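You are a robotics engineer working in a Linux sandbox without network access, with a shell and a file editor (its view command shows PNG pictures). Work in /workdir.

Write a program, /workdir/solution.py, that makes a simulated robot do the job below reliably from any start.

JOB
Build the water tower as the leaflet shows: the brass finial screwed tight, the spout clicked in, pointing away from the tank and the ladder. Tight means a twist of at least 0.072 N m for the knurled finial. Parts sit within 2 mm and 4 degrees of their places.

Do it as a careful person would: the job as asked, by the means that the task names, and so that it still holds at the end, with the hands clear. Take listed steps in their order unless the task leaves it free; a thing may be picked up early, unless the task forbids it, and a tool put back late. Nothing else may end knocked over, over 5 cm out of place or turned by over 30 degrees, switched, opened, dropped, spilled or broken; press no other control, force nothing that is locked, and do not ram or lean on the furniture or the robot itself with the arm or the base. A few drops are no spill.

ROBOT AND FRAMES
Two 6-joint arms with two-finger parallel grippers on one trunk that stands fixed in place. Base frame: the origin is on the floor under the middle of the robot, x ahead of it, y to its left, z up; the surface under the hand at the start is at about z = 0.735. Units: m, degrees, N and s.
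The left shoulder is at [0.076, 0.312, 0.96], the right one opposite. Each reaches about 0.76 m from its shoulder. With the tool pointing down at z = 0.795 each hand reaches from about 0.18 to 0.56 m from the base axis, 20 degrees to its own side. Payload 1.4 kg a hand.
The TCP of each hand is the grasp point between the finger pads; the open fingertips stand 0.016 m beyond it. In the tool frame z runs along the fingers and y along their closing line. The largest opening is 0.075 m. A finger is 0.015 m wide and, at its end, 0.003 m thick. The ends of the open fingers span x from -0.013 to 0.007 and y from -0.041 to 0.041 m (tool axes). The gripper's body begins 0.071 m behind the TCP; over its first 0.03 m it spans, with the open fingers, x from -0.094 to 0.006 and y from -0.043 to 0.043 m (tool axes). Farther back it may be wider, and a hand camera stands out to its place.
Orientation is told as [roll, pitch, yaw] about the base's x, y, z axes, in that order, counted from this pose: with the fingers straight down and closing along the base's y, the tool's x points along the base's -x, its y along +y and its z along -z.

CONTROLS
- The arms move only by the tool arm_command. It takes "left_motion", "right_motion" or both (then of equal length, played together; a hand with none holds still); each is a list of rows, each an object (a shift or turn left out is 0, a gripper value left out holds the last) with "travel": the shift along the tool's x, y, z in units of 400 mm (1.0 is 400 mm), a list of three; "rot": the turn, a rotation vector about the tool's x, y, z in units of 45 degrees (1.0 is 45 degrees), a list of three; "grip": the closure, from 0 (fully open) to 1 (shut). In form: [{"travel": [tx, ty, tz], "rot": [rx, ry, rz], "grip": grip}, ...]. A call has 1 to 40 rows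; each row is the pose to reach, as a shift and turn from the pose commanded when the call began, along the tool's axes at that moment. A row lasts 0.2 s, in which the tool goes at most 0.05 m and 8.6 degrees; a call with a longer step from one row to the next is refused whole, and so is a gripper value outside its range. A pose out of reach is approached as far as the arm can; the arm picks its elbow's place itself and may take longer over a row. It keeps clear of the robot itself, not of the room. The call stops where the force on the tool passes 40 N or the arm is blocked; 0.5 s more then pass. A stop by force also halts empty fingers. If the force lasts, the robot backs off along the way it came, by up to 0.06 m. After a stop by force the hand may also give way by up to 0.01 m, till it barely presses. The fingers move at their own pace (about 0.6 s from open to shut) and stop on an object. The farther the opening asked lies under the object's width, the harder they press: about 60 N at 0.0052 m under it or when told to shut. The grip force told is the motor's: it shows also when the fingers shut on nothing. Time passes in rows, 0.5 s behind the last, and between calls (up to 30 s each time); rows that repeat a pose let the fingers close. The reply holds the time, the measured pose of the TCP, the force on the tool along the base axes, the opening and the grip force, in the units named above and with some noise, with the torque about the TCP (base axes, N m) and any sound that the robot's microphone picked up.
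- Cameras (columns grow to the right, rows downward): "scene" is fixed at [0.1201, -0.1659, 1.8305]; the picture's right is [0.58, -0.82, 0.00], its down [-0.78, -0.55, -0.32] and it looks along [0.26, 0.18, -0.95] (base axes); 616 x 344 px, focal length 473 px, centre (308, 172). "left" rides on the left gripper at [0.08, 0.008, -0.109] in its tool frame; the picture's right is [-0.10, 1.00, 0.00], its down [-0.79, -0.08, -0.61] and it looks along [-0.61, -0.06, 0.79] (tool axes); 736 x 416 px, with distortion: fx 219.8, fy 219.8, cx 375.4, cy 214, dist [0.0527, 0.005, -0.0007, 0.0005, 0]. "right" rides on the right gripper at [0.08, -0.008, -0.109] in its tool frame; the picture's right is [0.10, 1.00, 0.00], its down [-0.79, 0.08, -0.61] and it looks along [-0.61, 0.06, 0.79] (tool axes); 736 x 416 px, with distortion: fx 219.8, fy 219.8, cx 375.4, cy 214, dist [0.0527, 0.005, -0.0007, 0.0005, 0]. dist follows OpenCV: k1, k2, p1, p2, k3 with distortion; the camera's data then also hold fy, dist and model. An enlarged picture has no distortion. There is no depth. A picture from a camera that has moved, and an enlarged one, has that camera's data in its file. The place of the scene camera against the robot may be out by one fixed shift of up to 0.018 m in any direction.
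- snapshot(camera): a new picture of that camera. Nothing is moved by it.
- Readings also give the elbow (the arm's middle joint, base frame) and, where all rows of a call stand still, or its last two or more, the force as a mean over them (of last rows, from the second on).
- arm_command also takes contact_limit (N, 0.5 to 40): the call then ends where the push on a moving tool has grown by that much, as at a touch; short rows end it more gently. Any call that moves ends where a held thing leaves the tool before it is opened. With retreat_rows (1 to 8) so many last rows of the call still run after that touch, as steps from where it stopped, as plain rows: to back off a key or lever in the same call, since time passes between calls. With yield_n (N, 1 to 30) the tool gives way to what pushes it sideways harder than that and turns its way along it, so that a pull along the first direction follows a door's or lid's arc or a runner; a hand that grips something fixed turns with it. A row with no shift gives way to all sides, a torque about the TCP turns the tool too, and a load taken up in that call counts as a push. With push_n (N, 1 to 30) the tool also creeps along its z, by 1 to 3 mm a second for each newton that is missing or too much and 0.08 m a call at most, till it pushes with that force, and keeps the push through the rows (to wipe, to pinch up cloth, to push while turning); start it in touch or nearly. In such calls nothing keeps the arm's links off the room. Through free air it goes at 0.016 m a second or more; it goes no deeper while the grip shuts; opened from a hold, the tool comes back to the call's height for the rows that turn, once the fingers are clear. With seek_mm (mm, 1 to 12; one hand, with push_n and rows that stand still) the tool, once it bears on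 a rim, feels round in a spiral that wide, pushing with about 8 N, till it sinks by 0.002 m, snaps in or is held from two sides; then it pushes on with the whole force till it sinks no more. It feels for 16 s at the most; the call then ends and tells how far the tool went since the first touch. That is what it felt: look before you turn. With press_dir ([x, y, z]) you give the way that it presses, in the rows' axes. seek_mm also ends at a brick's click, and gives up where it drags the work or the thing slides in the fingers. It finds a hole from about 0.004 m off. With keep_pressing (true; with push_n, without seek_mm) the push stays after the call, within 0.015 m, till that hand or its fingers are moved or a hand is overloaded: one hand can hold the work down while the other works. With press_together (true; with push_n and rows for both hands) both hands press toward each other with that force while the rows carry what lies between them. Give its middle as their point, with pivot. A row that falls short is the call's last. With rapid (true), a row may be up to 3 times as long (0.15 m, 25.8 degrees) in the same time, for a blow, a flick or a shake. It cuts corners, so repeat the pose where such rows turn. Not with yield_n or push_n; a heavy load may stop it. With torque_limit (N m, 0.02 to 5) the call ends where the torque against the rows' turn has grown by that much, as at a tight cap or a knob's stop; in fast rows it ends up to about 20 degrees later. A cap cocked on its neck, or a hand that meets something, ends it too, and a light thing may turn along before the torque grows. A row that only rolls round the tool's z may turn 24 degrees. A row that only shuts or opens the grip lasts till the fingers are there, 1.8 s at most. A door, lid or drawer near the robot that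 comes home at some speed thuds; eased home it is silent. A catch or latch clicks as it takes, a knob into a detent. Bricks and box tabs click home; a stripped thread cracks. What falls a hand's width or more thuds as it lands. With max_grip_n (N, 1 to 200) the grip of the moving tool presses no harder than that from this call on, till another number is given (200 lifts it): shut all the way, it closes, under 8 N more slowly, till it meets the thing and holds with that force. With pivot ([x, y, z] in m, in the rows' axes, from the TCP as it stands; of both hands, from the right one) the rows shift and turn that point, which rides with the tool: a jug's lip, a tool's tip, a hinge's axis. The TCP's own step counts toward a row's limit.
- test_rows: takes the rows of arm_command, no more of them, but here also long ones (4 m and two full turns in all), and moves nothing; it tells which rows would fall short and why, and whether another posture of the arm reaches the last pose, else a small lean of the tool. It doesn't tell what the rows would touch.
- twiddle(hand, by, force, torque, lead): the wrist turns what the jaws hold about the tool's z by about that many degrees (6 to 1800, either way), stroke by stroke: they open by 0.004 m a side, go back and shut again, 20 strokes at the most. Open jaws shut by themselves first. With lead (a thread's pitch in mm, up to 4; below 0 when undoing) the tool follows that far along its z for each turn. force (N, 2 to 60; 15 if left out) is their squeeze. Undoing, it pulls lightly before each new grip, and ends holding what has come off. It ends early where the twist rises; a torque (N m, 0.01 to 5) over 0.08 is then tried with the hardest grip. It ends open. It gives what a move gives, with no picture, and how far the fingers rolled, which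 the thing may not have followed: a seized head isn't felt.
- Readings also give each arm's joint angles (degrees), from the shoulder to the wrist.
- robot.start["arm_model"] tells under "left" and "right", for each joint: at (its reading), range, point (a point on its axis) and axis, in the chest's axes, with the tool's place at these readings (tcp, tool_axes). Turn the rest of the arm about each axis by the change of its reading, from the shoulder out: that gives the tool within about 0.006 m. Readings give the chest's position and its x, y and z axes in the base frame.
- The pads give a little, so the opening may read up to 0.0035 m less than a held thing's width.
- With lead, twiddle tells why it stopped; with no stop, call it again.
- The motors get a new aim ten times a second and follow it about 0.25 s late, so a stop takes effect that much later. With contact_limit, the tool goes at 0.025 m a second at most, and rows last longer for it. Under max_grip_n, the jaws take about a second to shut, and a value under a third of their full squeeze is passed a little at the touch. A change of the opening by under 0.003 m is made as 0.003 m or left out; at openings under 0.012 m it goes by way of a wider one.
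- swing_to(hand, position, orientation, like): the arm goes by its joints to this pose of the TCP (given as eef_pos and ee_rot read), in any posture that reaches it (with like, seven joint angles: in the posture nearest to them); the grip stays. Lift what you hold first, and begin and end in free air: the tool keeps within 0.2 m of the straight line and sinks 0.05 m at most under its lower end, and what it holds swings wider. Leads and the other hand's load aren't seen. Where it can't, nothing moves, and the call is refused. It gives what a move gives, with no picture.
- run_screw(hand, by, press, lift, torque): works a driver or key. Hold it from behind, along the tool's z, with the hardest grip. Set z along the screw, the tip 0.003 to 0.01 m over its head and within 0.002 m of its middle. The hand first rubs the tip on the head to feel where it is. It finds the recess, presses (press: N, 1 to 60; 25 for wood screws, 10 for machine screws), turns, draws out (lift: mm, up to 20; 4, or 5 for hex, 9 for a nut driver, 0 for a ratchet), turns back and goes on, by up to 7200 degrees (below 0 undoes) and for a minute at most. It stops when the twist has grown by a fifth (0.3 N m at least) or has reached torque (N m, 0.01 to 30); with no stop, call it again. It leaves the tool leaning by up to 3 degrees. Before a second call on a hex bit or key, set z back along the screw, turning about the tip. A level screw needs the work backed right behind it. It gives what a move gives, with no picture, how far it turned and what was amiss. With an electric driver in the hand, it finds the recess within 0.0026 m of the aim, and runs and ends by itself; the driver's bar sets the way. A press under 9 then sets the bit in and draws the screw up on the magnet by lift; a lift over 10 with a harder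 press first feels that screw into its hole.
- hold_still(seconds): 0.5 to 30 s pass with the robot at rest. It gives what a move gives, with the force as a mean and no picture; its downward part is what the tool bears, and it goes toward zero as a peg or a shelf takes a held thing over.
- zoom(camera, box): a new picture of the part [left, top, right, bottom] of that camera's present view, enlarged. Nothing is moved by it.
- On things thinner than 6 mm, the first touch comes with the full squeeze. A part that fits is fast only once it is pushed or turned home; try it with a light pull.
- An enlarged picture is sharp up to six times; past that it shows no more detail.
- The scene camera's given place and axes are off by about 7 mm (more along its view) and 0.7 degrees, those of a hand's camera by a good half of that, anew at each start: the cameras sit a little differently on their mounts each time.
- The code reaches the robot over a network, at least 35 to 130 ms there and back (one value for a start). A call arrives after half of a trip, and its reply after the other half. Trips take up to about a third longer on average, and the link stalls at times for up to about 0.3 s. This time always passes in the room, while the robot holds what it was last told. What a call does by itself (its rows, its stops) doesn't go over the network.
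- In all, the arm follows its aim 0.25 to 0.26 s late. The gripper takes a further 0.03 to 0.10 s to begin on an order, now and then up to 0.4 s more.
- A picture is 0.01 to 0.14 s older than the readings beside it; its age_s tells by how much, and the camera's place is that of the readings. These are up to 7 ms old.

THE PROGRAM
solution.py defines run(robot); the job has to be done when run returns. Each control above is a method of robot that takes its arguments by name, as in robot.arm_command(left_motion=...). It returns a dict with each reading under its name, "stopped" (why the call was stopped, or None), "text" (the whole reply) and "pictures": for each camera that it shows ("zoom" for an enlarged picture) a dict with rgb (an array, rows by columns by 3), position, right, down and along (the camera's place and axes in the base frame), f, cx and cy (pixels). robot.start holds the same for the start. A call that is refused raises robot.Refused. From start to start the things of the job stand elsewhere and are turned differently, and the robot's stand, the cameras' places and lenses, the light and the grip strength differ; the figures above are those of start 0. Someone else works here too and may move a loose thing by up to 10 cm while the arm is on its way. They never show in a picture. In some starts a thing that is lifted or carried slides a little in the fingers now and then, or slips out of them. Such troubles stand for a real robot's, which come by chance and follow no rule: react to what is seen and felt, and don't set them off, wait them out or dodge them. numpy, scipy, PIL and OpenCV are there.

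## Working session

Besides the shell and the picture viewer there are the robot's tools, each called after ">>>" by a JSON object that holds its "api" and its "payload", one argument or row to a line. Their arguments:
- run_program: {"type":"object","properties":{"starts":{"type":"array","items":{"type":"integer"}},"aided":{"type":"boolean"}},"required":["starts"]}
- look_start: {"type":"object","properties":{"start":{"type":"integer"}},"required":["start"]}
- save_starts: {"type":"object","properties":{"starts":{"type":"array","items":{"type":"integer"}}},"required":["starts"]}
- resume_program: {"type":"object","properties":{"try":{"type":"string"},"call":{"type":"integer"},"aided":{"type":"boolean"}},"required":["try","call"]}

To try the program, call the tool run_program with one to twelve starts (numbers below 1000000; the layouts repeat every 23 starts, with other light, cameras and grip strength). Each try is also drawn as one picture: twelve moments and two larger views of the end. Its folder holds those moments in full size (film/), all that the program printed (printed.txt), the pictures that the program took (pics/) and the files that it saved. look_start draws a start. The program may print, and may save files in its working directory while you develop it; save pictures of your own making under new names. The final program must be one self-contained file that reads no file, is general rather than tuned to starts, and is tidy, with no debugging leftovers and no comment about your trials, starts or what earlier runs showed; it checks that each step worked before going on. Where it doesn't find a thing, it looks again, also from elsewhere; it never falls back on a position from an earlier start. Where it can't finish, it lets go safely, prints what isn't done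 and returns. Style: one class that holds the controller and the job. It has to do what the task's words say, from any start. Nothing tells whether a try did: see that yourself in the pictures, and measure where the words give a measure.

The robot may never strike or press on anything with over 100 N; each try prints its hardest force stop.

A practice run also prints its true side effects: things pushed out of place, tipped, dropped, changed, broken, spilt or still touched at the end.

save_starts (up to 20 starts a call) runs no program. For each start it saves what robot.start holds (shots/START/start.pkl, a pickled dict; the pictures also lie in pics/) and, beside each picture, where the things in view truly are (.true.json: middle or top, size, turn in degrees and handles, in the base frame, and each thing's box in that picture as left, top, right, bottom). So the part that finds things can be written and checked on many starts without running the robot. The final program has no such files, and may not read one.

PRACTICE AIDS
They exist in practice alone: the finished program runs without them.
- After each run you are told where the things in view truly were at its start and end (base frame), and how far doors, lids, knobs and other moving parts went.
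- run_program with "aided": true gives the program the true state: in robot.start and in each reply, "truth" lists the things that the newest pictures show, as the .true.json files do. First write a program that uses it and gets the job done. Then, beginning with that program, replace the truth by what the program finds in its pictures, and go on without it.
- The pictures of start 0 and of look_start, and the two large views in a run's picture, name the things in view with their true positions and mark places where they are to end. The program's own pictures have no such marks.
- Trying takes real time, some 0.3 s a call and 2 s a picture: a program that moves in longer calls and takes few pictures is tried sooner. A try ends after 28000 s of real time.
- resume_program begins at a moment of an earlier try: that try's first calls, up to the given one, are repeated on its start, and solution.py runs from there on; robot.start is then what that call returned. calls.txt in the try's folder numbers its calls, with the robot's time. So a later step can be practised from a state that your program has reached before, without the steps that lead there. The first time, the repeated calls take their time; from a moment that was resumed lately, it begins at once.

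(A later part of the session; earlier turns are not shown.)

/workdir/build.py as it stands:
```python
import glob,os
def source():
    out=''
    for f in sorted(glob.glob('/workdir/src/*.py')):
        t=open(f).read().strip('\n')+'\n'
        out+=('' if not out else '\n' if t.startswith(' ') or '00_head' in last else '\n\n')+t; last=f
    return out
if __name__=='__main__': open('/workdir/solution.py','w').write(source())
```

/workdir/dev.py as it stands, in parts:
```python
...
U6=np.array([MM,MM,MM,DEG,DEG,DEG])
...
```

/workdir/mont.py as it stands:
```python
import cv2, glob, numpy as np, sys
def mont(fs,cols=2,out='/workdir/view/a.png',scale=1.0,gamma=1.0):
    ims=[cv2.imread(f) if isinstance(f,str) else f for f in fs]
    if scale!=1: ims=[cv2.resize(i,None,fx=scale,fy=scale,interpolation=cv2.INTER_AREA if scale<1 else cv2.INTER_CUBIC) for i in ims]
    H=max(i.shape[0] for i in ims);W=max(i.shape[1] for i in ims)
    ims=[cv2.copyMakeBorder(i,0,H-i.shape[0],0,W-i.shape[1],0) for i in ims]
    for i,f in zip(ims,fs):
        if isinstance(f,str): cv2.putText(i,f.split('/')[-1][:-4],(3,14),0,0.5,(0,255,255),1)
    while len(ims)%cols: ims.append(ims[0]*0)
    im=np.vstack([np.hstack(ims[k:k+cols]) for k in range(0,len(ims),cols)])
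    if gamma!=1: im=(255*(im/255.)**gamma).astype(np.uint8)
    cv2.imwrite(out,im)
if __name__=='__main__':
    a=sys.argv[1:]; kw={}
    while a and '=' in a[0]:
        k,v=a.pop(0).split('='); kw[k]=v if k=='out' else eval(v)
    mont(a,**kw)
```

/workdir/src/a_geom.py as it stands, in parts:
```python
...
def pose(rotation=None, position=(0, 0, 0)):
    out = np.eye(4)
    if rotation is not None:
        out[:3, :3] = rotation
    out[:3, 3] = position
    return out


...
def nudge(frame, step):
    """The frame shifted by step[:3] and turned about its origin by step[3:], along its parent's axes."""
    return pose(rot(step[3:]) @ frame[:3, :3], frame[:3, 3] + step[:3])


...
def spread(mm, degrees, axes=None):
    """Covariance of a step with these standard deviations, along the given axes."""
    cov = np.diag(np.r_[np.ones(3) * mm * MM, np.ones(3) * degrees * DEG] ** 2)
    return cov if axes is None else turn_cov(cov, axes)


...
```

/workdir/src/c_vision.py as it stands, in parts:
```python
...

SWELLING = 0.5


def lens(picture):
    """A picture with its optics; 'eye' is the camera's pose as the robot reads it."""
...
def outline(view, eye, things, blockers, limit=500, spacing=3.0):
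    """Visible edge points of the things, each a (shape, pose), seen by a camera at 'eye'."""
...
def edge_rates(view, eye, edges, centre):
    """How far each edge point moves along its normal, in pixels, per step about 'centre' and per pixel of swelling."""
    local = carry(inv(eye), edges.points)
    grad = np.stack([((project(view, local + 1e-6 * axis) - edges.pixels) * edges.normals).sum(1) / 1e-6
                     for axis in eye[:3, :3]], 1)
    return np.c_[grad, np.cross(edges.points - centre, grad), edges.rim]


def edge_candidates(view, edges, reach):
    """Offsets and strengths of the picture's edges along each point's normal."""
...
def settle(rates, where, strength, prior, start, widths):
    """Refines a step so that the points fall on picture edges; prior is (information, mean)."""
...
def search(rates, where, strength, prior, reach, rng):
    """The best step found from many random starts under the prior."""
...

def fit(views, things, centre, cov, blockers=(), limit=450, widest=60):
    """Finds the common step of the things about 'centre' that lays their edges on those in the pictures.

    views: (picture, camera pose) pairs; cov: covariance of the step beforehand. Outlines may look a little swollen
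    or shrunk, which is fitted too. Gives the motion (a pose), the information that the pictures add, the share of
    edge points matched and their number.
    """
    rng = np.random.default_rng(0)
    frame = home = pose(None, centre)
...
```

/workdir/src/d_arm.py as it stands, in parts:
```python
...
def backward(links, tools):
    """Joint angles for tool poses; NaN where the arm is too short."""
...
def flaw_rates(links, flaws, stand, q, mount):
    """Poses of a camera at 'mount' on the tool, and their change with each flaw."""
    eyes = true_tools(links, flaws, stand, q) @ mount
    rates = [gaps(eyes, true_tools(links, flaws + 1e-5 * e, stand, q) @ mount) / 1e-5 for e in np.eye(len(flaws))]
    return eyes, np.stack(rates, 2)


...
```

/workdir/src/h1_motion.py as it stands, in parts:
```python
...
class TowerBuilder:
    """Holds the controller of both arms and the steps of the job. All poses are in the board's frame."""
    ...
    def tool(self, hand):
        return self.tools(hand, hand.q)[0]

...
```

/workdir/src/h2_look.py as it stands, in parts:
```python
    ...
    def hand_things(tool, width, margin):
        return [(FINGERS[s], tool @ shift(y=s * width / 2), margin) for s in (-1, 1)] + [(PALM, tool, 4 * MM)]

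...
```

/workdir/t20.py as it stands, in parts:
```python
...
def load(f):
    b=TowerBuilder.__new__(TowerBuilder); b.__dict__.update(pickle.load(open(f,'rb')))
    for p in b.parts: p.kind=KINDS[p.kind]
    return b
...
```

View /workdir/view/a.png

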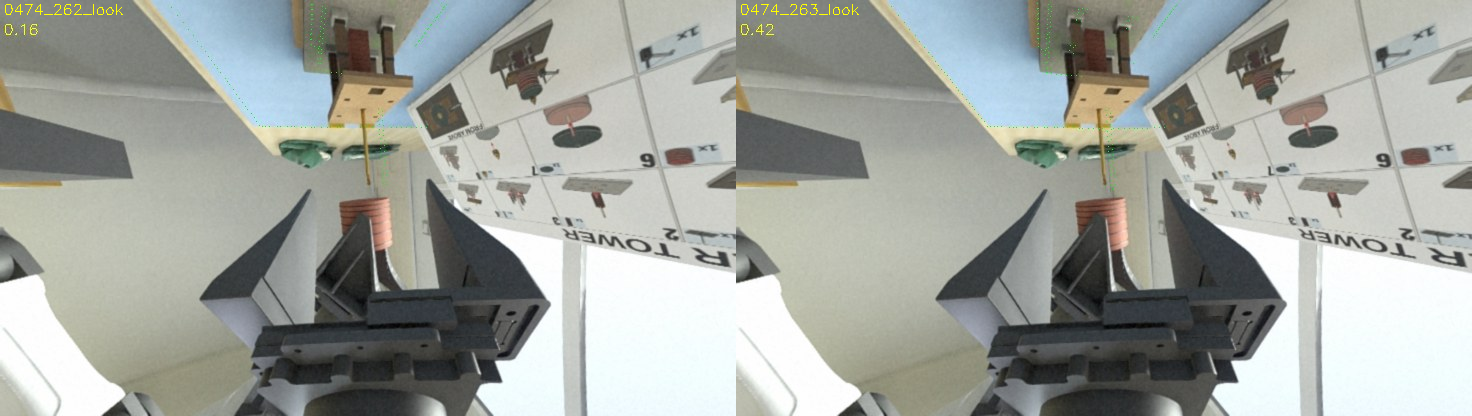

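```bash
cd /workdir && ls runs | tr '\n' ' '; ls shots | tr '\n' ' '; echo; ls runs/020_start2/pics | head -50 | tr '\n' ' '; cat runs/020_start2/pics/$(ls runs/020_start2/pics | grep zoom.json | head -1); echo; for s in 2 3 5 12; do echo; echo start $s; grep "fit look" runs/020_start$s/log.txt | awk '{print $1 $4}' | head -48 | tr '\n' ' '; done
```

```text
003_start2 004_start2 005_start0 006_start0 007_start0 008_start0 008_start3 009_start0 009_start3 009_start5 010_start0 010_start3 011_start3 012_start3 013_start0 013_start3 013_start5 013_start8 014_start0 014_start3 014_start5 014_start8 015_start8 016_start8 017_start8 018_start8 019_start8 020_start12 020_start2 020_start3 020_start5 0 1 10 11 12 13 14 15 16 17 18 19 2 20 21 22 23 24 25 3 4 46 5 6 7 8 9 
000_left.json 000_left.png 000_right.json 000_right.png 000_scene.json 000_scene.png 006_zoom.json 006_zoom.png 007_right.json 007_right.png 008_right.json 008_right.png 009_zoom.json 009_zoom.png 012_right.json 012_right.png 013_zoom.json 013_zoom.png 016_right.json 016_right.png 017_zoom.json 017_zoom.png 019_right.json 019_right.png 020_zoom.json 020_zoom.png 025_zoom.json 025_zoom.png 026_left.json 026_left.png 027_left.json 027_left.png 028_zoom.json 028_zoom.png 030_left.json 030_left.png 031_zoom.json 031_zoom.png 034_left.json 034_left.png 035_zoom.json 035_zoom.png 038_left.json 038_left.png 039_zoom.json 039_zoom.png 043_right.json 043_right.png 044_zoom.json 044_zoom.png {"position": [0.2661, -0.2421, 1.0524], "right": [-0.3681, 0.9295, -0.0241], "down": [0.5533, 0.2397, 0.7978], "along": [0.7472, 0.2802, -0.6025], "f": 741.3, "cx": 386.9, "cy": 227.5, "age_s": 0.039}

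start 2
[8]0.79/885 [11]0.83/866 [14]0.84/884 [17]0.85/872 [23]0.45/872 [26]0.86/874 [29]0.35/890 [29]0.82/889 [32]0.25/893 [32]0.83/896 [35]0.85/427 [42]0.79/431 [49]0.77/401 [54]0.88/794 [57]0.86/351 [64]0.87/362 [68]0.84/181 [71]0.85/423 [134]0.19/853 [134]0.20/844 [135]0.28/434 [135]0.32/433 [140]0.85/443 [146]0.26/854 [146]0.31/853 [150]0.29/854 [150]0.34/853 [154]0.22/864 [154]0.32/865 [157]0.39/413 [157]0.33/415 [163]0.31/423 [163]0.31/426 [167]0.18/692 [167]0.82/637 [170]0.85/438 [211]0.87/864 [214]0.93/403 [219]0.91/400 [223]0.89/721 [226]0.54/441 [253]0.26/863 [253]0.23/862 [257]0.26/860 [257]0.27/860 [260]0.26/408 [260]0.19/419 [262]0.26/436 
start 3
[8]0.77/884 [11]0.83/876 [14]0.84/896 [17]0.83/875 [23]0.77/895 [26]0.80/878 [29]0.79/873 [32]0.81/891 [35]0.86/426 [42]0.74/441 [45]0.79/374 [51]0.78/434 [55]0.74/415 [60]0.82/522 [63]0.90/174 [66]0.88/147 [70]0.84/179 [73]0.80/422 [128]0.82/856 [131]0.94/388 [133]0.81/436 [135]0.78/440 
start 5
[8]0.55/874 [11]0.84/877 [14]0.88/896 [17]0.83/882 [23]0.81/893 [26]0.86/876 [29]0.86/886 [32]0.86/889 [35]0.90/426 [42]0.74/431 [49]0.95/368 [52]0.00/0 [58]0.00/0 [62]0.88/176 [65]0.84/434 [93]0.76/404 [98]0.76/418 [104]0.78/837 [105]0.82/419 [111]0.81/891 [112]0.85/444 [114]0.74/419 [119]0.68/866 [120]0.73/426 [125]0.90/880 [126]0.88/445 [129]0.82/442 [131]0.77/431 [133]0.76/424 [135]0.70/432 [137]0.79/437 [140]0.73/418 [145]0.68/866 [146]0.71/426 [151]0.91/875 [152]0.89/445 [155]0.80/441 [157]0.77/431 [163]0.85/875 [164]0.78/432 [169]0.74/859 [170]0.75/437 [173]0.76/432 [179]0.83/871 [180]0.77/430 [186]0.79/886 [187]0.82/439 [193]0.77/882 
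start 12
[8]0.82/884 [11]0.82/861 [14]0.84/882 [17]0.82/882 [23]0.82/892 [26]0.83/870 [29]0.80/880 [32]0.83/893 [35]0.78/424 [42]0.76/437 [49]0.80/321 [54]0.76/697 [58]0.79/697 [63]0.83/397 [67]0.88/381 [70]0.73/79 [72]0.81/277 [76]0.78/323 [82]0.84/391 [85]0.83/71 [92]1.00/53 [96]0.79/398 [99]0.89/433 [178]0.86/851 [181]0.94/380 [184]0.88/351 [188]0.86/672 [191]0.83/434 [214]0.87/867 [217]0.91/419 [222]0.93/390 [226]0.85/764 [229]0.87/440 [262]0.89/862 [265]0.93/415 [268]0.90/404 [272]0.85/541 [275]0.81/416 [317]0.86/830 [320]0.88/393 [324]0.88/445 [328]0.87/522 [331]0.78/386 [352]0.85/95 [355]0.90/10 [359]0.76/21 [363]0.82/358 [366]0.84/351 
```

```bash
cd /workdir && cat > t30.py <<'EOF'
from offline import *
from PIL import Image
def pic(f):
    d=json.load(open(f[:-4]+'.json')); d['rgb']=np.array(Image.open(f).convert('RGB')); return lens(d)
def fresh(i):
    s=pickle.load(open(f'shots/{i}/start.pkl','rb')); return TowerBuilder(SimpleNamespace(start=s))
def wides(run,name):
    return [f for f in sorted(glob.glob(f'runs/{run}/pics/*_{name}.png'),key=lambda f:int(os.path.basename(f).split('_')[0]))][1:]
if __name__=='__main__':
  marks=[(BASE, BOARD_FRAME), (FITTINGS, BOARD_FRAME), (BOARD, BOARD_FRAME)]
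  for run in ['020_start2','020_start3','020_start5','020_start12','014_start0','014_start8']:
    b=fresh(int(run.split('start')[1]))
    for h in b.hands.values():
        out=''
        for f in wides(run,h.name)[1:5]:
            v=pic(f); h.read=v.eye@inv(h.mount); h.q=backward(h.links,h.read[None])[0]
            eye=b.tool(h)@h.mount
            rates = flaw_rates(h.links, h.flaws, b.stand, h.q, h.mount)[1][0]
            cov = rates @ h.doubt @ rates.T + spread(0.6, 0.12)
            t=time.time(); r=[fit([(v,eye)],marks,eye[:3,3],cov*w,b.hand_things(b.tool(h),0.075,0.002)) for w in (1,3)]
            best=max(r,key=lambda f:f.share)
            out+=f" | {r[0].share:.2f},{r[1].share:.2f} {(best.step/U6).round().astype(int)}"
        print(run,h.name[0],out,f'{time.time()-t:.1f}s',flush=True)
  print(np.sqrt(np.diag(cov))/U6)
EOF
python3 t30.py
```

```text
020_start2 r  | 0.67,0.70 [17  2 -2 -1  1  2] | 0.59,0.58 [ 32   3 -11   0   3   3] | 0.67,0.67 [17 -1 -1 -1  2  2] | 0.74,0.73 [16 -1 -1 -2  1  2] 0.1s
020_start2 l  | 0.73,0.73 [  0 -19  -9  -4  -7  -1] | 0.43,0.38 [ 45 -13   1  -2  -3  -2] | 0.51,0.51 [  4 -14 -14  -4  -8  -1] | 0.43,0.72 [ -9 -21  -7  -6  -6  -1] 0.1s
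020_start3 r  | 0.59,0.58 [ 19 -28  -8  -2  -2   8] | 0.44,0.52 [62 -4  0 -1  5  6] | 0.75,0.74 [ 11 -19   1  -2   2   7] | 0.57,0.57 [ 15 -27  -3  -4  -1   6] 0.1s
020_start3 l  | 0.67,0.67 [19  3 -7  1  0 -5] | 0.41,0.60 [24 -8  1  0  0 -4] | 0.68,0.66 [13  0 -4  1  1 -5] | 0.67,0.69 [21  1 -1  2  1 -5] 0.1s
020_start5 r  | 0.73,0.75 [-37  22 -10   4  -3  -2] | 0.54,0.58 [-17  16 -20   4   0  -2] | 0.19,0.20 [-10  -4  40  -1   4  -3] | 0.59,0.60 [-48  19 -11   6  -3  -1] 0.1s
020_start5 l  | 0.74,0.73 [-25   0  -3  -2  -3   1] | 0.56,0.59 [18  6  5 -2  5  1] | 0.77,0.76 [-25   0  -4  -2  -3   1] | 0.71,0.73 [-29  -1   1  -4  -2   1] 0.1s
020_start12 r  | 0.75,0.75 [-17  21 -11   0  -3  -1] | 0.65,0.65 [-13  23  -9  -1  -2   0] | 0.65,0.54 [-9 22 -4  0 -1  0] | 0.72,0.74 [-16  24  -9   1  -3  -1] 0.1s
020_start12 l  | 0.71,0.69 [-13  15  -9  -3  -1  -2] | 0.66,0.67 [-6 10 -1 -2 -1 -1] | 0.66,0.66 [-14  16  -7  -3  -1  -2] | 0.70,0.69 [-15  17  -6  -4  -1  -2] 0.1s
014_start0 r  | 0.60,0.74 [-7 14  0 -1  0 -3] | 0.61,0.58 [ 8  8 -6 -1  3 -3] | 0.69,0.69 [ 1 15  0 -1  0 -3] | 0.57,0.69 [-6 14  0  0  0 -3] 0.1s
014_start0 l  | 0.75,0.75 [-11   4  -4  -3  -2  -1] | 0.61,0.61 [ 3  6  9 -2 -1 -1] | 0.73,0.71 [-16   3  -4  -4  -3  -1] | 0.73,0.73 [-15   4  -1  -4  -2  -1] 0.1s
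014_start8 r  | 0.77,0.78 [-19   8  -3   3   0  -2] | 0.50,0.52 [  9   2 -12   3   4  -1] | 0.70,0.69 [-11   9   6   3   0  -2] | 0.66,0.67 [-19  10   2   4   0  -2] 0.1s
014_start8 l  | 0.70,0.69 [-20   2  -6  -2  -2   0] | 0.53,0.53 [ 15  11 -15  -3   3  -3] | 0.72,0.72 [-19  -6  -4  -2  -2   0] | 0.66,0.68 [-22  -1  -1  -3  -1   0] 0.1s
[27.008 27.222 25.784  3.553  3.151  3.582]
```

```bash
cd /workdir && cat > t31.py <<'EOF'
from t30 import *
marks=[(BASE, BOARD_FRAME), (FITTINGS, BOARD_FRAME), (BOARD, BOARD_FRAME)]
rng=np.random.default_rng(0)
for run in ['020_start2','020_start3','020_start5','014_start8']:
    b=fresh(int(run.split('start')[1]))
    for h in b.hands.values():
        out=''
        for f in wides(run,h.name)[1:5]:
            v=pic(f); h.read=v.eye@inv(h.mount); h.q=backward(h.links,h.read[None])[0]
            eye0=eye=b.tool(h)@h.mount
            rates = flaw_rates(h.links, h.flaws, b.stand, h.q, h.mount)[1][0]
            cov = rates @ h.doubt @ rates.T + spread(0.6, 0.12)
            t=time.time(); best=None; hist=[]
            for k in range(24):
                e=eye0 if k==0 else (nudge(eye0,rng.multivariate_normal(np.zeros(6),cov*0.6)) if k%2 else nudge(best.eye,rng.multivariate_normal(np.zeros(6),cov*0.1)))
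                r=fit([(v,e)],marks,e[:3,3],cov*(1 if k%2 or k==0 else 0.3),b.hand_things(e@inv(h.mount),0.075,0.002)); r.eye=inv(r.motion)@e
                if best is None or r.score>best.score: best=r
                hist.append(best.score)
            out+=f" | {best.share:.2f}/{best.score:.2f}@{np.argmax(np.array(hist)>hist[-1]-0.015)} {(gap(best.eye,eye0)/U6).round().astype(int)}"
        print(run,h.name[0],out,f'{time.time()-t:.1f}s',flush=True)
EOF
python3 t31.py
```

```text
020_start2 r  | 0.69/0.51@1 [17  1 -1 -1  1  2] | 0.62/0.42@0 [ 33   2 -10   0   3   3] | 0.70/0.54@2 [16 -1 -1 -1  2  2] | 0.75/0.59@0 [16 -1  0 -2  1  2] 1.6s
020_start2 l  | 0.76/0.57@1 [  0 -18 -10  -4  -7  -1] | 0.58/0.43@4 [50 -5 10 -2 -1  0] | 0.71/0.54@2 [ 13 -16 -13  -4  -7   0] | 0.72/0.52@1 [-10 -20  -8  -6  -6  -1] 1.6s
020_start3 r  | 0.72/0.49@2 [ 19 -24  -3  -2   0   6] | 0.55/0.39@2 [ 53 -11 -17   1   3   6] | 0.76/0.56@0 [  8 -20   1  -2   2   7] | 0.74/0.56@6 [ 18 -26  -3  -4  -1   6] 1.5s
020_start3 l  | 0.68/0.48@0 [19  4 -7  1  0 -5] | 0.60/0.41@12 [65 -2  8  0  7 -5] | 0.68/0.47@0 [13  1 -4  1  1 -5] | 0.67/0.49@0 [21  2  0  2  1 -5] 1.6s
020_start5 r  | 0.78/0.58@4 [-38  20 -10   4  -3  -2] | 0.57/0.41@3 [-5  7  9  2  4 -2] | 0.77/0.57@1 [-33  28  -1   5  -2  -2] | 0.69/0.51@4 [-42  25  -5   6  -1  -2] 1.6s
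020_start5 l  | 0.73/0.56@0 [-25   1  -2  -2  -3   1] | 0.73/0.51@10 [-31   5   0  -2  -4   1] | 0.78/0.55@0 [-25   0  -2  -2  -3   1] | 0.74/0.57@2 [-28  -1   2  -4  -2   1] 1.6s
014_start8 r  | 0.79/0.61@0 [-19   7  -3   3   0  -2] | 0.59/0.43@4 [  2   6 -12   3   4  -2] | 0.72/0.56@7 [-11   9   5   3   0  -2] | 0.67/0.49@0 [-19   9   1   4   0  -2] 1.6s
014_start8 l  | 0.71/0.53@11 [-20  -1  -2  -2  -2   0] | 0.64/0.46@5 [-13   5   4  -1  -1   0] | 0.73/0.53@0 [-19  -6  -4  -2  -2   0] | 0.70/0.53@0 [-22  -1  -1  -3  -1   0] 1.6s
```

```bash
cd /workdir && grep PLAN runs/020_start5/log.txt | head -3; awk -F'[][]' '$2>=40 && $2<=80' runs/020_start12/log.txt | grep -E "PLAN|refit|identify" | cut -c1-130; cat > solution.py <<'EOF'
from dev import *
def run(robot):
    s=robot.start; R=Rotation.from_euler('xyz',s['left_ee_rot'],degrees=True).as_matrix()@DOWN
    print(s['text'][-900:])
    for n in range(3):
        rows=[{'travel':list(R.T@np.array([0,0,-0.003*k])/0.4)} for k in (1,2,3)]
        r=robot.arm_command(left_motion=rows); print(r['text'][:500] if 'reach' in r['text'] else 'ok',r['left_eef_pos'],r['left_joint angles'])
    print(np.array(json.load(open('/workdir/am.json'))))
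EOF
python3 -c "
import pickle,json
s=pickle.load(open('shots/5/start.pkl','rb')); json.dump(s['arm_model']['left']['range'],open('am.json','w'))"
```

```text
[45] PLAN shaft left take az-15/t56 (103.4,155.2,-0.1;t1.5,y75.1) w18 1.3s
[59] PLAN shaft left put az-0/t55 (0.0,0.0,8.0;t0.0,y0.0) w18 0.0s
[99] PLAN shaft left take az-112/t50 (21.3,6.2,1.2;t0.3,y68.5) w18 1.8s
[43]   fit identify 0.83/249 [-1.  -3.7  6.8  0.1 -0.2  3.2] sd [0.2 0.4 0.7 0.1 0.1 0.2]
[43]   fit identify 0.61/239 [ 0.5 -0.4  4.5  3.5 -2.5 17.5] sd [0.1 0.4 0.7 0.1 0.1 0.2]
[43]   fit identify 0.59/239 [  0.8  -0.3   4.8   4.4  -1.9 -12.8] sd [0.1 0.4 0.7 0.1 0.1 0.2]
[43]   fit identify 0.25/234 [-2.5 -6.  -0.8  3.4 -1.5 10.9] sd [0.2 0.4 0.8 0.1 0.1 0.2]
[43]   fit identify 0.57/237 [ -1.1  -2.6   1.3   3.9  -0.7 -26.8] sd [0.2 0.4 0.8 0.1 0.1 0.2]
[44]   fit identify 0.78/304 [-1.8  0.3  1.2  0.3  0.6 -2. ] sd [0.  0.2 0.6 0.6 0.5 0.2]
[44]   fit identify 0.24/241 [ 2.   0.2  0.3  1.6  3.4 -5.7] sd [0.  0.2 0.7 0.2 0.2 0.2]
[44] PLAN shaft right take az33/t55 (-80.9,377.5,-2.2;t0.2,y33.2) w18 0.9s
[49]   fit refit 0.73/219 [ 4.8  3.   0.4  0.3  1.1 -5.5] sd [0.4 0.3 0.1 0.2 0.3 0.5]
[49] PLAN shaft left take az-62/t54 (-76.7,380.7,-1.9;t1.0,y27.7) w18 0.7s
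[54]   fit refit 0.54/215 [-3.7 -5.5  2.  -0.5 -0.4 -0.9] sd [0.2 0.4 0.1 0.3 0.2 0.5]
[54] PLAN shaft left take az-63/t55 (-80.2,374.9,0.1;t0.5,y26.8) w18 0.8s
[58]   fit refit 0.93/285 [-0.9 -0.6  0.   0.1 -0.5  6.1] sd [0.2 0.4 0.1 0.3 0.2 0.3]
[58] PLAN shaft right take az33/t55 (-80.8,374.4,0.1;t0.1,y32.9) w18 0.8s
[63]   fit refit 0.84/215 [ 1.1  3.8 -0.3  1.9 -1.1  0.5] sd [0.3 0.2 0.1 0.2 0.3 0.8]
[63] PLAN shaft right take az33/t57 (-79.1,379.1,-0.1;t2.2,y33.4) w18 0.9s
[67]   fit refit 0.82/214 [-2.2 -1.4  0.9  1.4 -2.   0.5] sd [0.3 0.2 0.1 0.2 0.3 0.8]
[70]   fit refit 0.21/176 [ 1.7  0.2  0.7 -0.1 -0.1  0.4] sd [0.3 0.2 0.  0.2 0.3 1. ]
[73]   fit identify 0.47/118 [-1.   0.6 -0.  -0.6  0.5 -6.5] sd [1.9 1.5 0.4 0.7 0.4 0.5]
[73]   fit identify 0.39/75 [-4.2  3.3 -0.7  1.1 -1.1  2.2] sd [2.  1.6 0.4 0.8 0.6 0.6]
[77]   fit identify 1.00/157 [ 0.5  0.5  0.3  0.  -0.1  3.7] sd [0.2 0.2 0.8 0.1 0.1 0.4]
[77]   fit identify 1.00/157 [ -0.5  -0.9   0.3   0.1  -0.1 -11.2] sd [0.2 0.2 0.8 0.1 0.1 0.4]
[77]   fit identify 0.99/157 [ 0.5  0.5  0.3  0.  -0.1 18.7] sd [0.2 0.2 0.8 0.1 0.1 0.4]
[77]   fit identify 0.36/159 [  0.8   0.2   0.4  -0.6  -0.8 -12.3] sd [0.2 0.2 0.9 0.1 0.1 0.4]
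[77]   fit identify 0.19/194 [ 0.3  4.7 -0.3 -1.2 -0.4 -0. ] sd [0.2 0.2 0.9 0.1 0.1 0.3]
[77] PLAN shaft right take az34/t55 (-80.7,376.6,0.3;t0.1,y33.8) w18 0.8s
```

>>> {"api": "resume_program", "payload": {
  "try": "020_start5",
  "call": 86
}}

```text
start 5: the program crashed; ended at 121 s after 0 calls; force stops 0; side effects: tower shaft is still touched; picture: runs/021_start5/film.png
truly, at the start (base frame, m): boarded pipe shaft middle [0.518, 0.135, 0.775], turned -101.0 degrees; timber leg middle [0.44, 0.27, 0.778], turned -90.0 degrees; timber leg middle [0.44, 0.225, 0.778], turned -90.0 degrees; timber leg middle [0.44, 0.18, 0.778], turned -90.0 degrees; timber leg middle [0.44, 0.135, 0.778], turned -90.0 degrees; plank deck middle [0.548, -0.301, 0.751], turned -43.0 degrees; stave tank middle [0.302, -0.251, 0.769], turned -53.0 degrees; conical roof middle [0.414, -0.331, 0.754], turned -51.0 degrees; ladder middle [0.36, 0.28, 0.79], turned -90.0 degrees; knurled finial middle [0.478, -0.179, 0.751], turned 22.0 degrees; filler spout middle [0.495, 0.226, 0.75], turned -85.0 degrees; green club t-shirt middle [0.384, -0.68, 0.765], its own corners (two of the hem, then the upper outer ends) [[0.306, -0.659, 0.737], [0.372, -0.709, 0.74], [0.371, -0.766, 0.736], [0.329, -0.591, 0.736]], the middle of its top edge [0.482, -0.705, 0.744], 18% lying open; tower base middle [0.415, -0.02, 0.822], turned -90.0 degrees; blue project board middle [0.51, -0.02, 0.742], turned -90.0 degrees; blue lead middle [0.54, 0.521, 0.737]
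truly, at the end (base frame, m): boarded pipe shaft middle [0.415, -0.02, 0.849], turned -91.0 degrees; timber leg middle [0.44, 0.27, 0.778], turned -90.0 degrees; timber leg middle [0.44, 0.225, 0.778], turned -90.0 degrees; timber leg middle [0.44, 0.18, 0.778], turned -90.0 degrees; timber leg middle [0.44, 0.135, 0.778], turned -90.0 degrees; plank deck middle [0.548, -0.301, 0.751], turned -43.0 degrees; stave tank middle [0.302, -0.251, 0.769], turned -53.0 degrees; conical roof middle [0.414, -0.331, 0.754], turned -51.0 degrees; ladder middle [0.36, 0.28, 0.79], turned -90.0 degrees; knurled finial middle [0.477, -0.177, 0.751], turned 112.0 degrees; filler spout middle [0.495, 0.226, 0.75], turned -85.0 degrees; tower base middle [0.415, -0.02, 0.822], turned -90.0 degrees; blue project board middle [0.51, -0.02, 0.742], turned -90.0 degrees; water tower leaflet middle [0.667, -0.02, 0.877], turned -90.0 degrees
Traceback (most recent call last):
  File "solution.py", line 1, in <module>
    from dev import *
ModuleNotFoundError: No module named 'dev'
```

```bash
cd /workdir && cat drv.py; sed -i "1i import sys; sys.path.insert(0,'/workdir')" solution.py
```

```text
import sys; sys.path.insert(0,'/workdir')
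from debug import *
def run(robot): drive(robot)
```

>>> {"api": "resume_program", "payload": {
  "try": "020_start5",
  "call": 86
}}

```text
start 5: the program ran to its end; ended at 124 s after 3 calls; force stops 0; side effects: tower shaft is still touched; picture: runs/022_start5/film.png
truly, at the start (base frame, m): boarded pipe shaft middle [0.518, 0.135, 0.775], turned -101.0 degrees; timber leg middle [0.44, 0.27, 0.778], turned -90.0 degrees; timber leg middle [0.44, 0.225, 0.778], turned -90.0 degrees; timber leg middle [0.44, 0.18, 0.778], turned -90.0 degrees; timber leg middle [0.44, 0.135, 0.778], turned -90.0 degrees; plank deck middle [0.548, -0.301, 0.751], turned -43.0 degrees; stave tank middle [0.302, -0.251, 0.769], turned -53.0 degrees; conical roof middle [0.414, -0.331, 0.754], turned -51.0 degrees; ladder middle [0.36, 0.28, 0.79], turned -90.0 degrees; knurled finial middle [0.478, -0.179, 0.751], turned 22.0 degrees; filler spout middle [0.495, 0.226, 0.75], turned -85.0 degrees; green club t-shirt middle [0.384, -0.68, 0.765], its own corners (two of the hem, then the upper outer ends) [[0.306, -0.659, 0.737], [0.372, -0.709, 0.74], [0.371, -0.766, 0.736], [0.329, -0.591, 0.736]], the middle of its top edge [0.482, -0.705, 0.744], 18% lying open; tower base middle [0.415, -0.02, 0.822], turned -90.0 degrees; blue project board middle [0.51, -0.02, 0.742], turned -90.0 degrees; blue lead middle [0.54, 0.521, 0.737]
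truly, at the end (base frame, m): boarded pipe shaft middle [0.415, -0.019, 0.842], turned -91.0 degrees; timber leg middle [0.44, 0.27, 0.778], turned -90.0 degrees; timber leg middle [0.44, 0.225, 0.778], turned -90.0 degrees; timber leg middle [0.44, 0.18, 0.778], turned -90.0 degrees; timber leg middle [0.44, 0.135, 0.778], turned -90.0 degrees; plank deck middle [0.548, -0.301, 0.751], turned -43.0 degrees; conical roof middle [0.414, -0.331, 0.754], turned -51.0 degrees; ladder middle [0.36, 0.28, 0.79], turned -90.0 degrees; knurled finial middle [0.477, -0.177, 0.751], turned 112.0 degrees; filler spout middle [0.495, 0.226, 0.75], turned -85.0 degrees; tower base middle [0.415, -0.02, 0.822], turned -90.0 degrees; blue project board middle [0.51, -0.02, 0.742], turned -90.0 degrees; water tower leaflet middle [0.667, -0.02, 0.877], turned -90.0 degrees
st_force: [0.0, 0.2, 1.8]
left_wrist_torque: [0.08, 0.05, -0.01]
left_gripper_width: 0.0176
left_grip_force: 40.6
left_joint angles: [54.7, 27.1, 0.0, 111.4, -2.0, 132.1, 40.4]
left_elbow: [0.1408, 0.1849, 1.195]
right_eef_pos: [0.4, -0.1347, 0.9323]
right_ee_rot: [-4.4, -43.0, 91.8]
right_wrist_force: [-0.1, 0.2, -0.1]
right_wrist_torque: [-0.01, -0.03, 0.02]
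right_gripper_width: 0.0749
right_grip_force: 0.1
right_joint angles: [14.3, 12.0, 0.0, 106.4, 44.7, 49.6, -69.6]
right_elbow: [0.1332, -0.2812, 1.2178]
left joints allow a turn about the tool's z of: [0.0, -70.0]
chest position: [-0.0, -0.0001, 0.9598]
chest axes: [[1.0, 0.0, 0.0], [0.0, 1.0, 0.0], [0.0, 0.0, 1.0]]
clock: 122.4
left_eef_pos: [0.4067, -0.0317, 0.8641]
left_ee_rot: [-7.9, -57.1, 7.5]
left_wrist_force: [-0.3, 0.0, 1.5]
left_wrist_torque: [0.03, 0.01, -0.01]
left_gripper_width: 0.0176
left_grip_force: 41.1
left_joint angles: [54.6, 27.8, 0.0, 112.2, -3.5, 132.1, 40.4]
left_elbow: [0.143, 0.1831, 1.1933]
left hand out of reach, approached as far as the arm can: row 3 (row 3: the arm would meet the other arm; short by 0.003 m and 0.0 degrees)
right_eef_pos: [0.4, -0.1347, 0.9323]
right_ee_rot: [ [0.4067, -0.0317, 0.8641] [54.6, 27.8, 0.0, 112.2, -3.5, 132.1, 40.4]
clock: 123.3
left_eef_pos: [0.4068, -0.0317, 0.8642]
left_ee_rot: [-7.9, -57.1, 7.5]
left_wrist_force: [-0.4, 0.3, 1.2]
left_wrist_torque: [0.0, 0.0, 0.01]
left_gripper_width: 0.0176
left_grip_force: 41.0
left_joint angles: [54.6, 27.8, 0.0, 112.2, -3.5, 132.1, 40.4]
left_elbow: [0.143, 0.1831, 1.1933]
left hand out of reach, approached as far as the arm can: row 1 (row 1: the arm would meet the other arm; short by 0.003 m and 0.0 degrees)
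right_eef_pos: [0.4, -0.1347, 0.9323]
right_ee_rot: [-4. [0.4068, -0.0317, 0.8642] [54.6, 27.8, 0.0, 112.2, -3.5, 132.1, 40.4]
clock: 124.3
left_eef_pos: [0.4068, -0.0317, 0.8642]
left_ee_rot: [-7.9, -57.1, 7.5]
left_wrist_force: [-1.4, 0.6, 1.4]
left_wrist_torque: [0.04, 0.01, -0.06]
left_gripper_width: 0.0176
left_grip_force: 41.2
left_joint angles: [54.6, 27.8, 0.0, 112.2, -3.5, 132.1, 40.4]
left_elbow: [0.143, 0.1831, 1.1933]
left hand out of reach, approached as far as the arm can: row 2 (row 2: the arm would meet the other arm; short by 0.006 m and 0.0 degrees)
right_eef_pos: [0.4, -0.1347, 0.9323]
right_ee_rot: [ [0.4068, -0.0317, 0.8642] [54.6, 27.8, 0.0, 112.2, -3.5, 132.1, 40.4]
[[-148.  173.]
 [ -88.  118.]
 [   0.    0.]
 [   2.  175.]
 [ -88.   88.]
 [   2.  178.]
 [-118.  118.]]
```

```bash
cd /workdir && cp -r src src_bak4 && python3 - <<'EOF'
s=open('src/c_vision.py').read()
i=s.index('def fit(views')
s=s[:i]+'''def fit_from(start, doubt, views, things, centre, cov, blockers, limit, rng):
    """One fit, searching first within 'doubt' of the step 'start'."""
    home = pose(None, centre)
    frame = nudge(home, start)
    known = block_diag(np.linalg.inv(cov), SWELLING ** -2)
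    for stage in range(4):
        placed = [(body, frame @ inv(home) @ at) for body, at in things]
        seen = [(view, eye, outline(view, eye, placed, blockers, limit)) for view, eye in views]
        seen = [(view, edges, edge_rates(view, eye, edges, frame[:3, 3])) for view, eye, edges in seen if len(edges.points) > 3]
        if not seen:
            return SimpleNamespace(motion=np.eye(4), info=np.zeros((6, 6)), share=0.0, count=0, cov=cov,
                                   step=np.zeros(6), score=0.0)
        scatters = [2.5 * np.sqrt(((rates[:, :6] @ doubt) * rates[:, :6]).sum(1).max()) for _, _, rates in seen]
        if stage == 0:
            seen = [s for s, scatter in zip(seen, scatters) if scatter <= max(2 * FARTHEST, min(scatters))]
        reach = max(6, int(min(max(scatters), FARTHEST)) // 3 ** stage)
        rates = np.vstack([rates for _, _, rates in seen])
        where, strength = map(np.vstack, zip(*(edge_candidates(view, edges, reach) for view, edges, _ in seen)))
        if stage == 0:
            step = search(rates, where, strength, (block_diag(np.linalg.inv(doubt), SWELLING ** -2), np.zeros(7)), reach, rng)
        else:
            step, info, hit, _ = settle(rates, where, strength, (known, np.r_[gap(frame, home), 0]), np.zeros(7),
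                                        (3, 2.2, 1.6, 1.2, 1, 1) if stage == 1 else (1.3, 1, 0.8, 0.8, 0.8))
        frame = nudge(frame, step[:6])
    info *= min(1.0, 60 / max(hit.sum(), 1))
    info = info[:6, :6] - np.outer(info[6, :6], info[6, :6]) / (info[6, 6] + known[6, 6])
    step = gap(home, frame)
    return SimpleNamespace(motion=frame @ inv(home), info=info, share=float((hit > 0.25).mean()), count=len(hit),
                           cov=np.linalg.inv(info + known[:6, :6]), step=step,
                           score=hit.mean() - 0.015 * np.log1p(step @ known[:6, :6] @ step / 6))


def fit(views, things, centre, cov, blockers=(), limit=450, tries=10):
    """Finds the common step of the things about 'centre' that lays their edges on those in the pictures.

    views: (picture, camera pose) pairs; cov: covariance of the step beforehand. While the match is poor, the search
    begins anew, farther and farther out. Outlines may look a little swollen or shrunk, which is fitted too. Gives the
    motion (a pose), the information that the pictures add, the share of edge points matched and their number.
    """
    rng = np.random.default_rng(0)
    best = fit_from(np.zeros(6), cov, views, things, centre, cov, blockers, limit, rng)
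    for attempt in range(1, tries):
        if best.count < 25 or best.share > 0.88 - 0.02 * attempt and best.share > 0.7:
            break
        # Poor matches are searched for farther out; the others, also round the best one so far.
        wider = cov * (1 + attempt ** 2 / 6 * (best.share < 0.62))
        middle, doubt = (np.zeros(6), wider) if attempt % 2 else (best.step, wider / 3)
        start = middle + 0.6 * np.linalg.cholesky(doubt) @ rng.standard_normal(6)
        found = fit_from(start, doubt, views, things, centre, cov, blockers, limit, rng)
        best = found if found.score > best.score and found.count > 0.6 * best.count else best
    return best
'''
s=s.replace('SWELLING = 0.5\n','SWELLING = 0.5\nFARTHEST = 60\n')
open('src/c_vision.py','w').write(s)
EOF
cat > t31.py <<'EOF'
from t30 import *
marks=[(BASE, BOARD_FRAME), (FITTINGS, BOARD_FRAME), (BOARD, BOARD_FRAME)]
for run in ['020_start2','020_start3','020_start5','020_start12','014_start8','014_start0']:
    b=fresh(int(run.split('start')[1]))
    for h in b.hands.values():
        out='';t=time.time()
        for f in wides(run,h.name)[1:5]:
            n=int(os.path.basename(f)[:3]); v=pic(f); z=pic(f'runs/{run}/pics/{n+1:03d}_zoom.png'); h.read=v.eye@inv(h.mount); h.q=backward(h.links,h.read[None])[0]
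            eye0=eye=b.tool(h)@h.mount
            rates = flaw_rates(h.links, h.flaws, b.stand, h.q, h.mount)[1][0]
            cov = rates @ h.doubt @ rates.T + spread(0.6, 0.12)
            r=fit([(v,eye),(z,eye)],marks,eye[:3,3],cov,b.hand_things(b.tool(h),0.075,0.002)+[(LEAFLET,BOARD_FRAME,0.002)],tries=24)
            out+=f" | {r.share:.2f}/{r.score:.2f} {(r.step/U6).round().astype(int)}"
        print(run,h.name[0],out,f'{time.time()-t:.1f}s',flush=True)
EOF
python3 t31.py
```

```text
020_start2 r  | 0.76/0.58 [17  0 -1 -1  1  2] | 0.81/0.63 [19  3  0 -1  1  2] | 0.82/0.63 [15  0 -1 -1  1  3] | 0.82/0.66 [15 -1  1 -2  1  2] 1.8s
020_start2 l  | 0.81/0.58 [  0 -15 -13  -5  -7  -1] | 0.86/0.68 [13 -6  5 -2 -8  0] | 0.80/0.60 [ 12 -15 -11  -4  -7   0] | 0.81/0.64 [ -9 -24  -2  -5  -6  -1] 1.7s
020_start3 r  | 0.77/0.57 [ 21 -24  -2  -2   0   7] | 0.79/0.60 [ 33 -12  -1   0  -1   6] | 0.80/0.61 [  7 -20   1  -2   1   7] | 0.81/0.61 [ 20 -25   0  -4  -1   6] 2.0sTraceback (most recent call last):
  File "/workdir/t31.py", line 8, in <module>
    n=int(os.path.basename(f)[:3]); v=pic(f); z=pic(f'runs/{run}/pics/{n+1:03d}_zoom.png'); h.read=v.eye@inv(h.mount); h.q=backward(h.links,h.read[None])[0]
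                                                ~~~^^^^^^^^^^^^^^^^^^^^^^^^^^^^^^^^^^^^^^^
  File "/workdir/t30.py", line 4, in pic
    d=json.load(open(f[:-4]+'.json')); d['rgb']=np.array(Image.open(f).convert('RGB')); return lens(d)
                ~~~~^^^^^^^^^^^^^^^^
FileNotFoundError: [Errno 2] No such file or directory: 'runs/020_start3/pics/027_zoom.json'
```

```bash
cd /workdir && sed -i "s/; z=pic(f'runs\/{run}\/pics\/{n+1:03d}_zoom.png')/; z=pic([g for g in (f'runs\/{run}\/pics\/{n+k:03d}_zoom.png' for k in (1,2,-1)) if os.path.exists(g)][0])/" t31.py && python3 t31.py
```

```text
020_start2 r  | 0.76/0.58 [17  0 -1 -1  1  2] | 0.81/0.63 [19  3  0 -1  1  2] | 0.82/0.63 [15  0 -1 -1  1  3] | 0.82/0.66 [15 -1  1 -2  1  2] 1.8s
020_start2 l  | 0.81/0.58 [  0 -15 -13  -5  -7  -1] | 0.86/0.68 [13 -6  5 -2 -8  0] | 0.80/0.60 [ 12 -15 -11  -4  -7   0] | 0.81/0.64 [ -9 -24  -2  -5  -6  -1] 1.7s
020_start3 r  | 0.77/0.57 [ 21 -24  -2  -2   0   7] | 0.79/0.60 [ 33 -12  -1   0  -1   6] | 0.80/0.61 [  7 -20   1  -2   1   7] | 0.81/0.61 [ 20 -25   0  -4  -1   6] 2.0s
020_start3 l  | 0.74/0.56 [19  2 -5  1  0 -5] | 0.79/0.59 [26 -7 -6  0 -1 -5] | 0.75/0.57 [13  0 -2  1  1 -5] | 0.78/0.61 [18  1 -1  2  1 -5] 2.5s
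020_start5 r  | 0.79/0.59 [-39  18 -11   4  -3  -2] | 0.81/0.64 [-36  10  -8   3  -3  -2] | 0.82/0.64 [-34  28   1   5  -2  -2] | 0.79/0.59 [-41  25  -2   6  -1  -2] 2.0s
020_start5 l  | 0.81/0.63 [-26   1  -3  -2  -3   1] | 0.85/0.69 [-26   5   0  -2  -3   1] | 0.83/0.65 [-26   1  -2  -2  -3   1] | 0.84/0.68 [-29  -2   2  -4  -2   1] 1.3s
020_start12 r  | 0.83/0.58 [-17  20 -10   0  -3  -1] | 0.79/0.61 [-16  20  -3  -1  -2  -1] | 0.82/0.63 [-17  23  -8   0  -3   0] | 0.80/0.65 [-16  23  -6   1  -3  -1] 1.7s
020_start12 l  | 0.80/0.61 [-15  13  -7  -3  -1  -1] | 0.83/0.64 [-11  12  -6  -3  -2  -1] | 0.78/0.60 [-17  15  -3  -3  -1  -1] | 0.81/0.63 [-16  14  -3  -3  -1  -2] 1.8s
014_start8 r  | 0.82/0.62 [-19   6  -3   3   0  -2] | 0.82/0.64 [-19   2  -1   2   0  -3] | 0.83/0.65 [-15   9   5   3  -1  -2] | 0.77/0.60 [-19   8   3   4   0  -2] 1.9s
014_start8 l  | 0.78/0.58 [-21   2  -6  -2  -2   0] | 0.85/0.67 [-18   6  -3  -1  -2   0] | 0.81/0.61 [-21  -4  -3  -2  -2   0] | 0.81/0.64 [-23  -3  -1  -3  -1   0] 1.6s
014_start0 r  | 0.79/0.60 [-7 12  1 -1  0 -3] | 0.81/0.63 [-7  9  5 -2  1 -3] | 0.82/0.65 [-2 16  0 -1  0 -3] | 0.80/0.64 [-6 14  2  0  0 -3] 1.8s
014_start0 l  | 0.81/0.62 [-13   6  -5  -4  -2  -1] | 0.81/0.63 [-9  7 -2 -3 -3 -1] | 0.78/0.60 [-17   4  -3  -4  -3  -1] | 0.82/0.68 [-17   2   2  -4  -2  -1] 1.6s
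```

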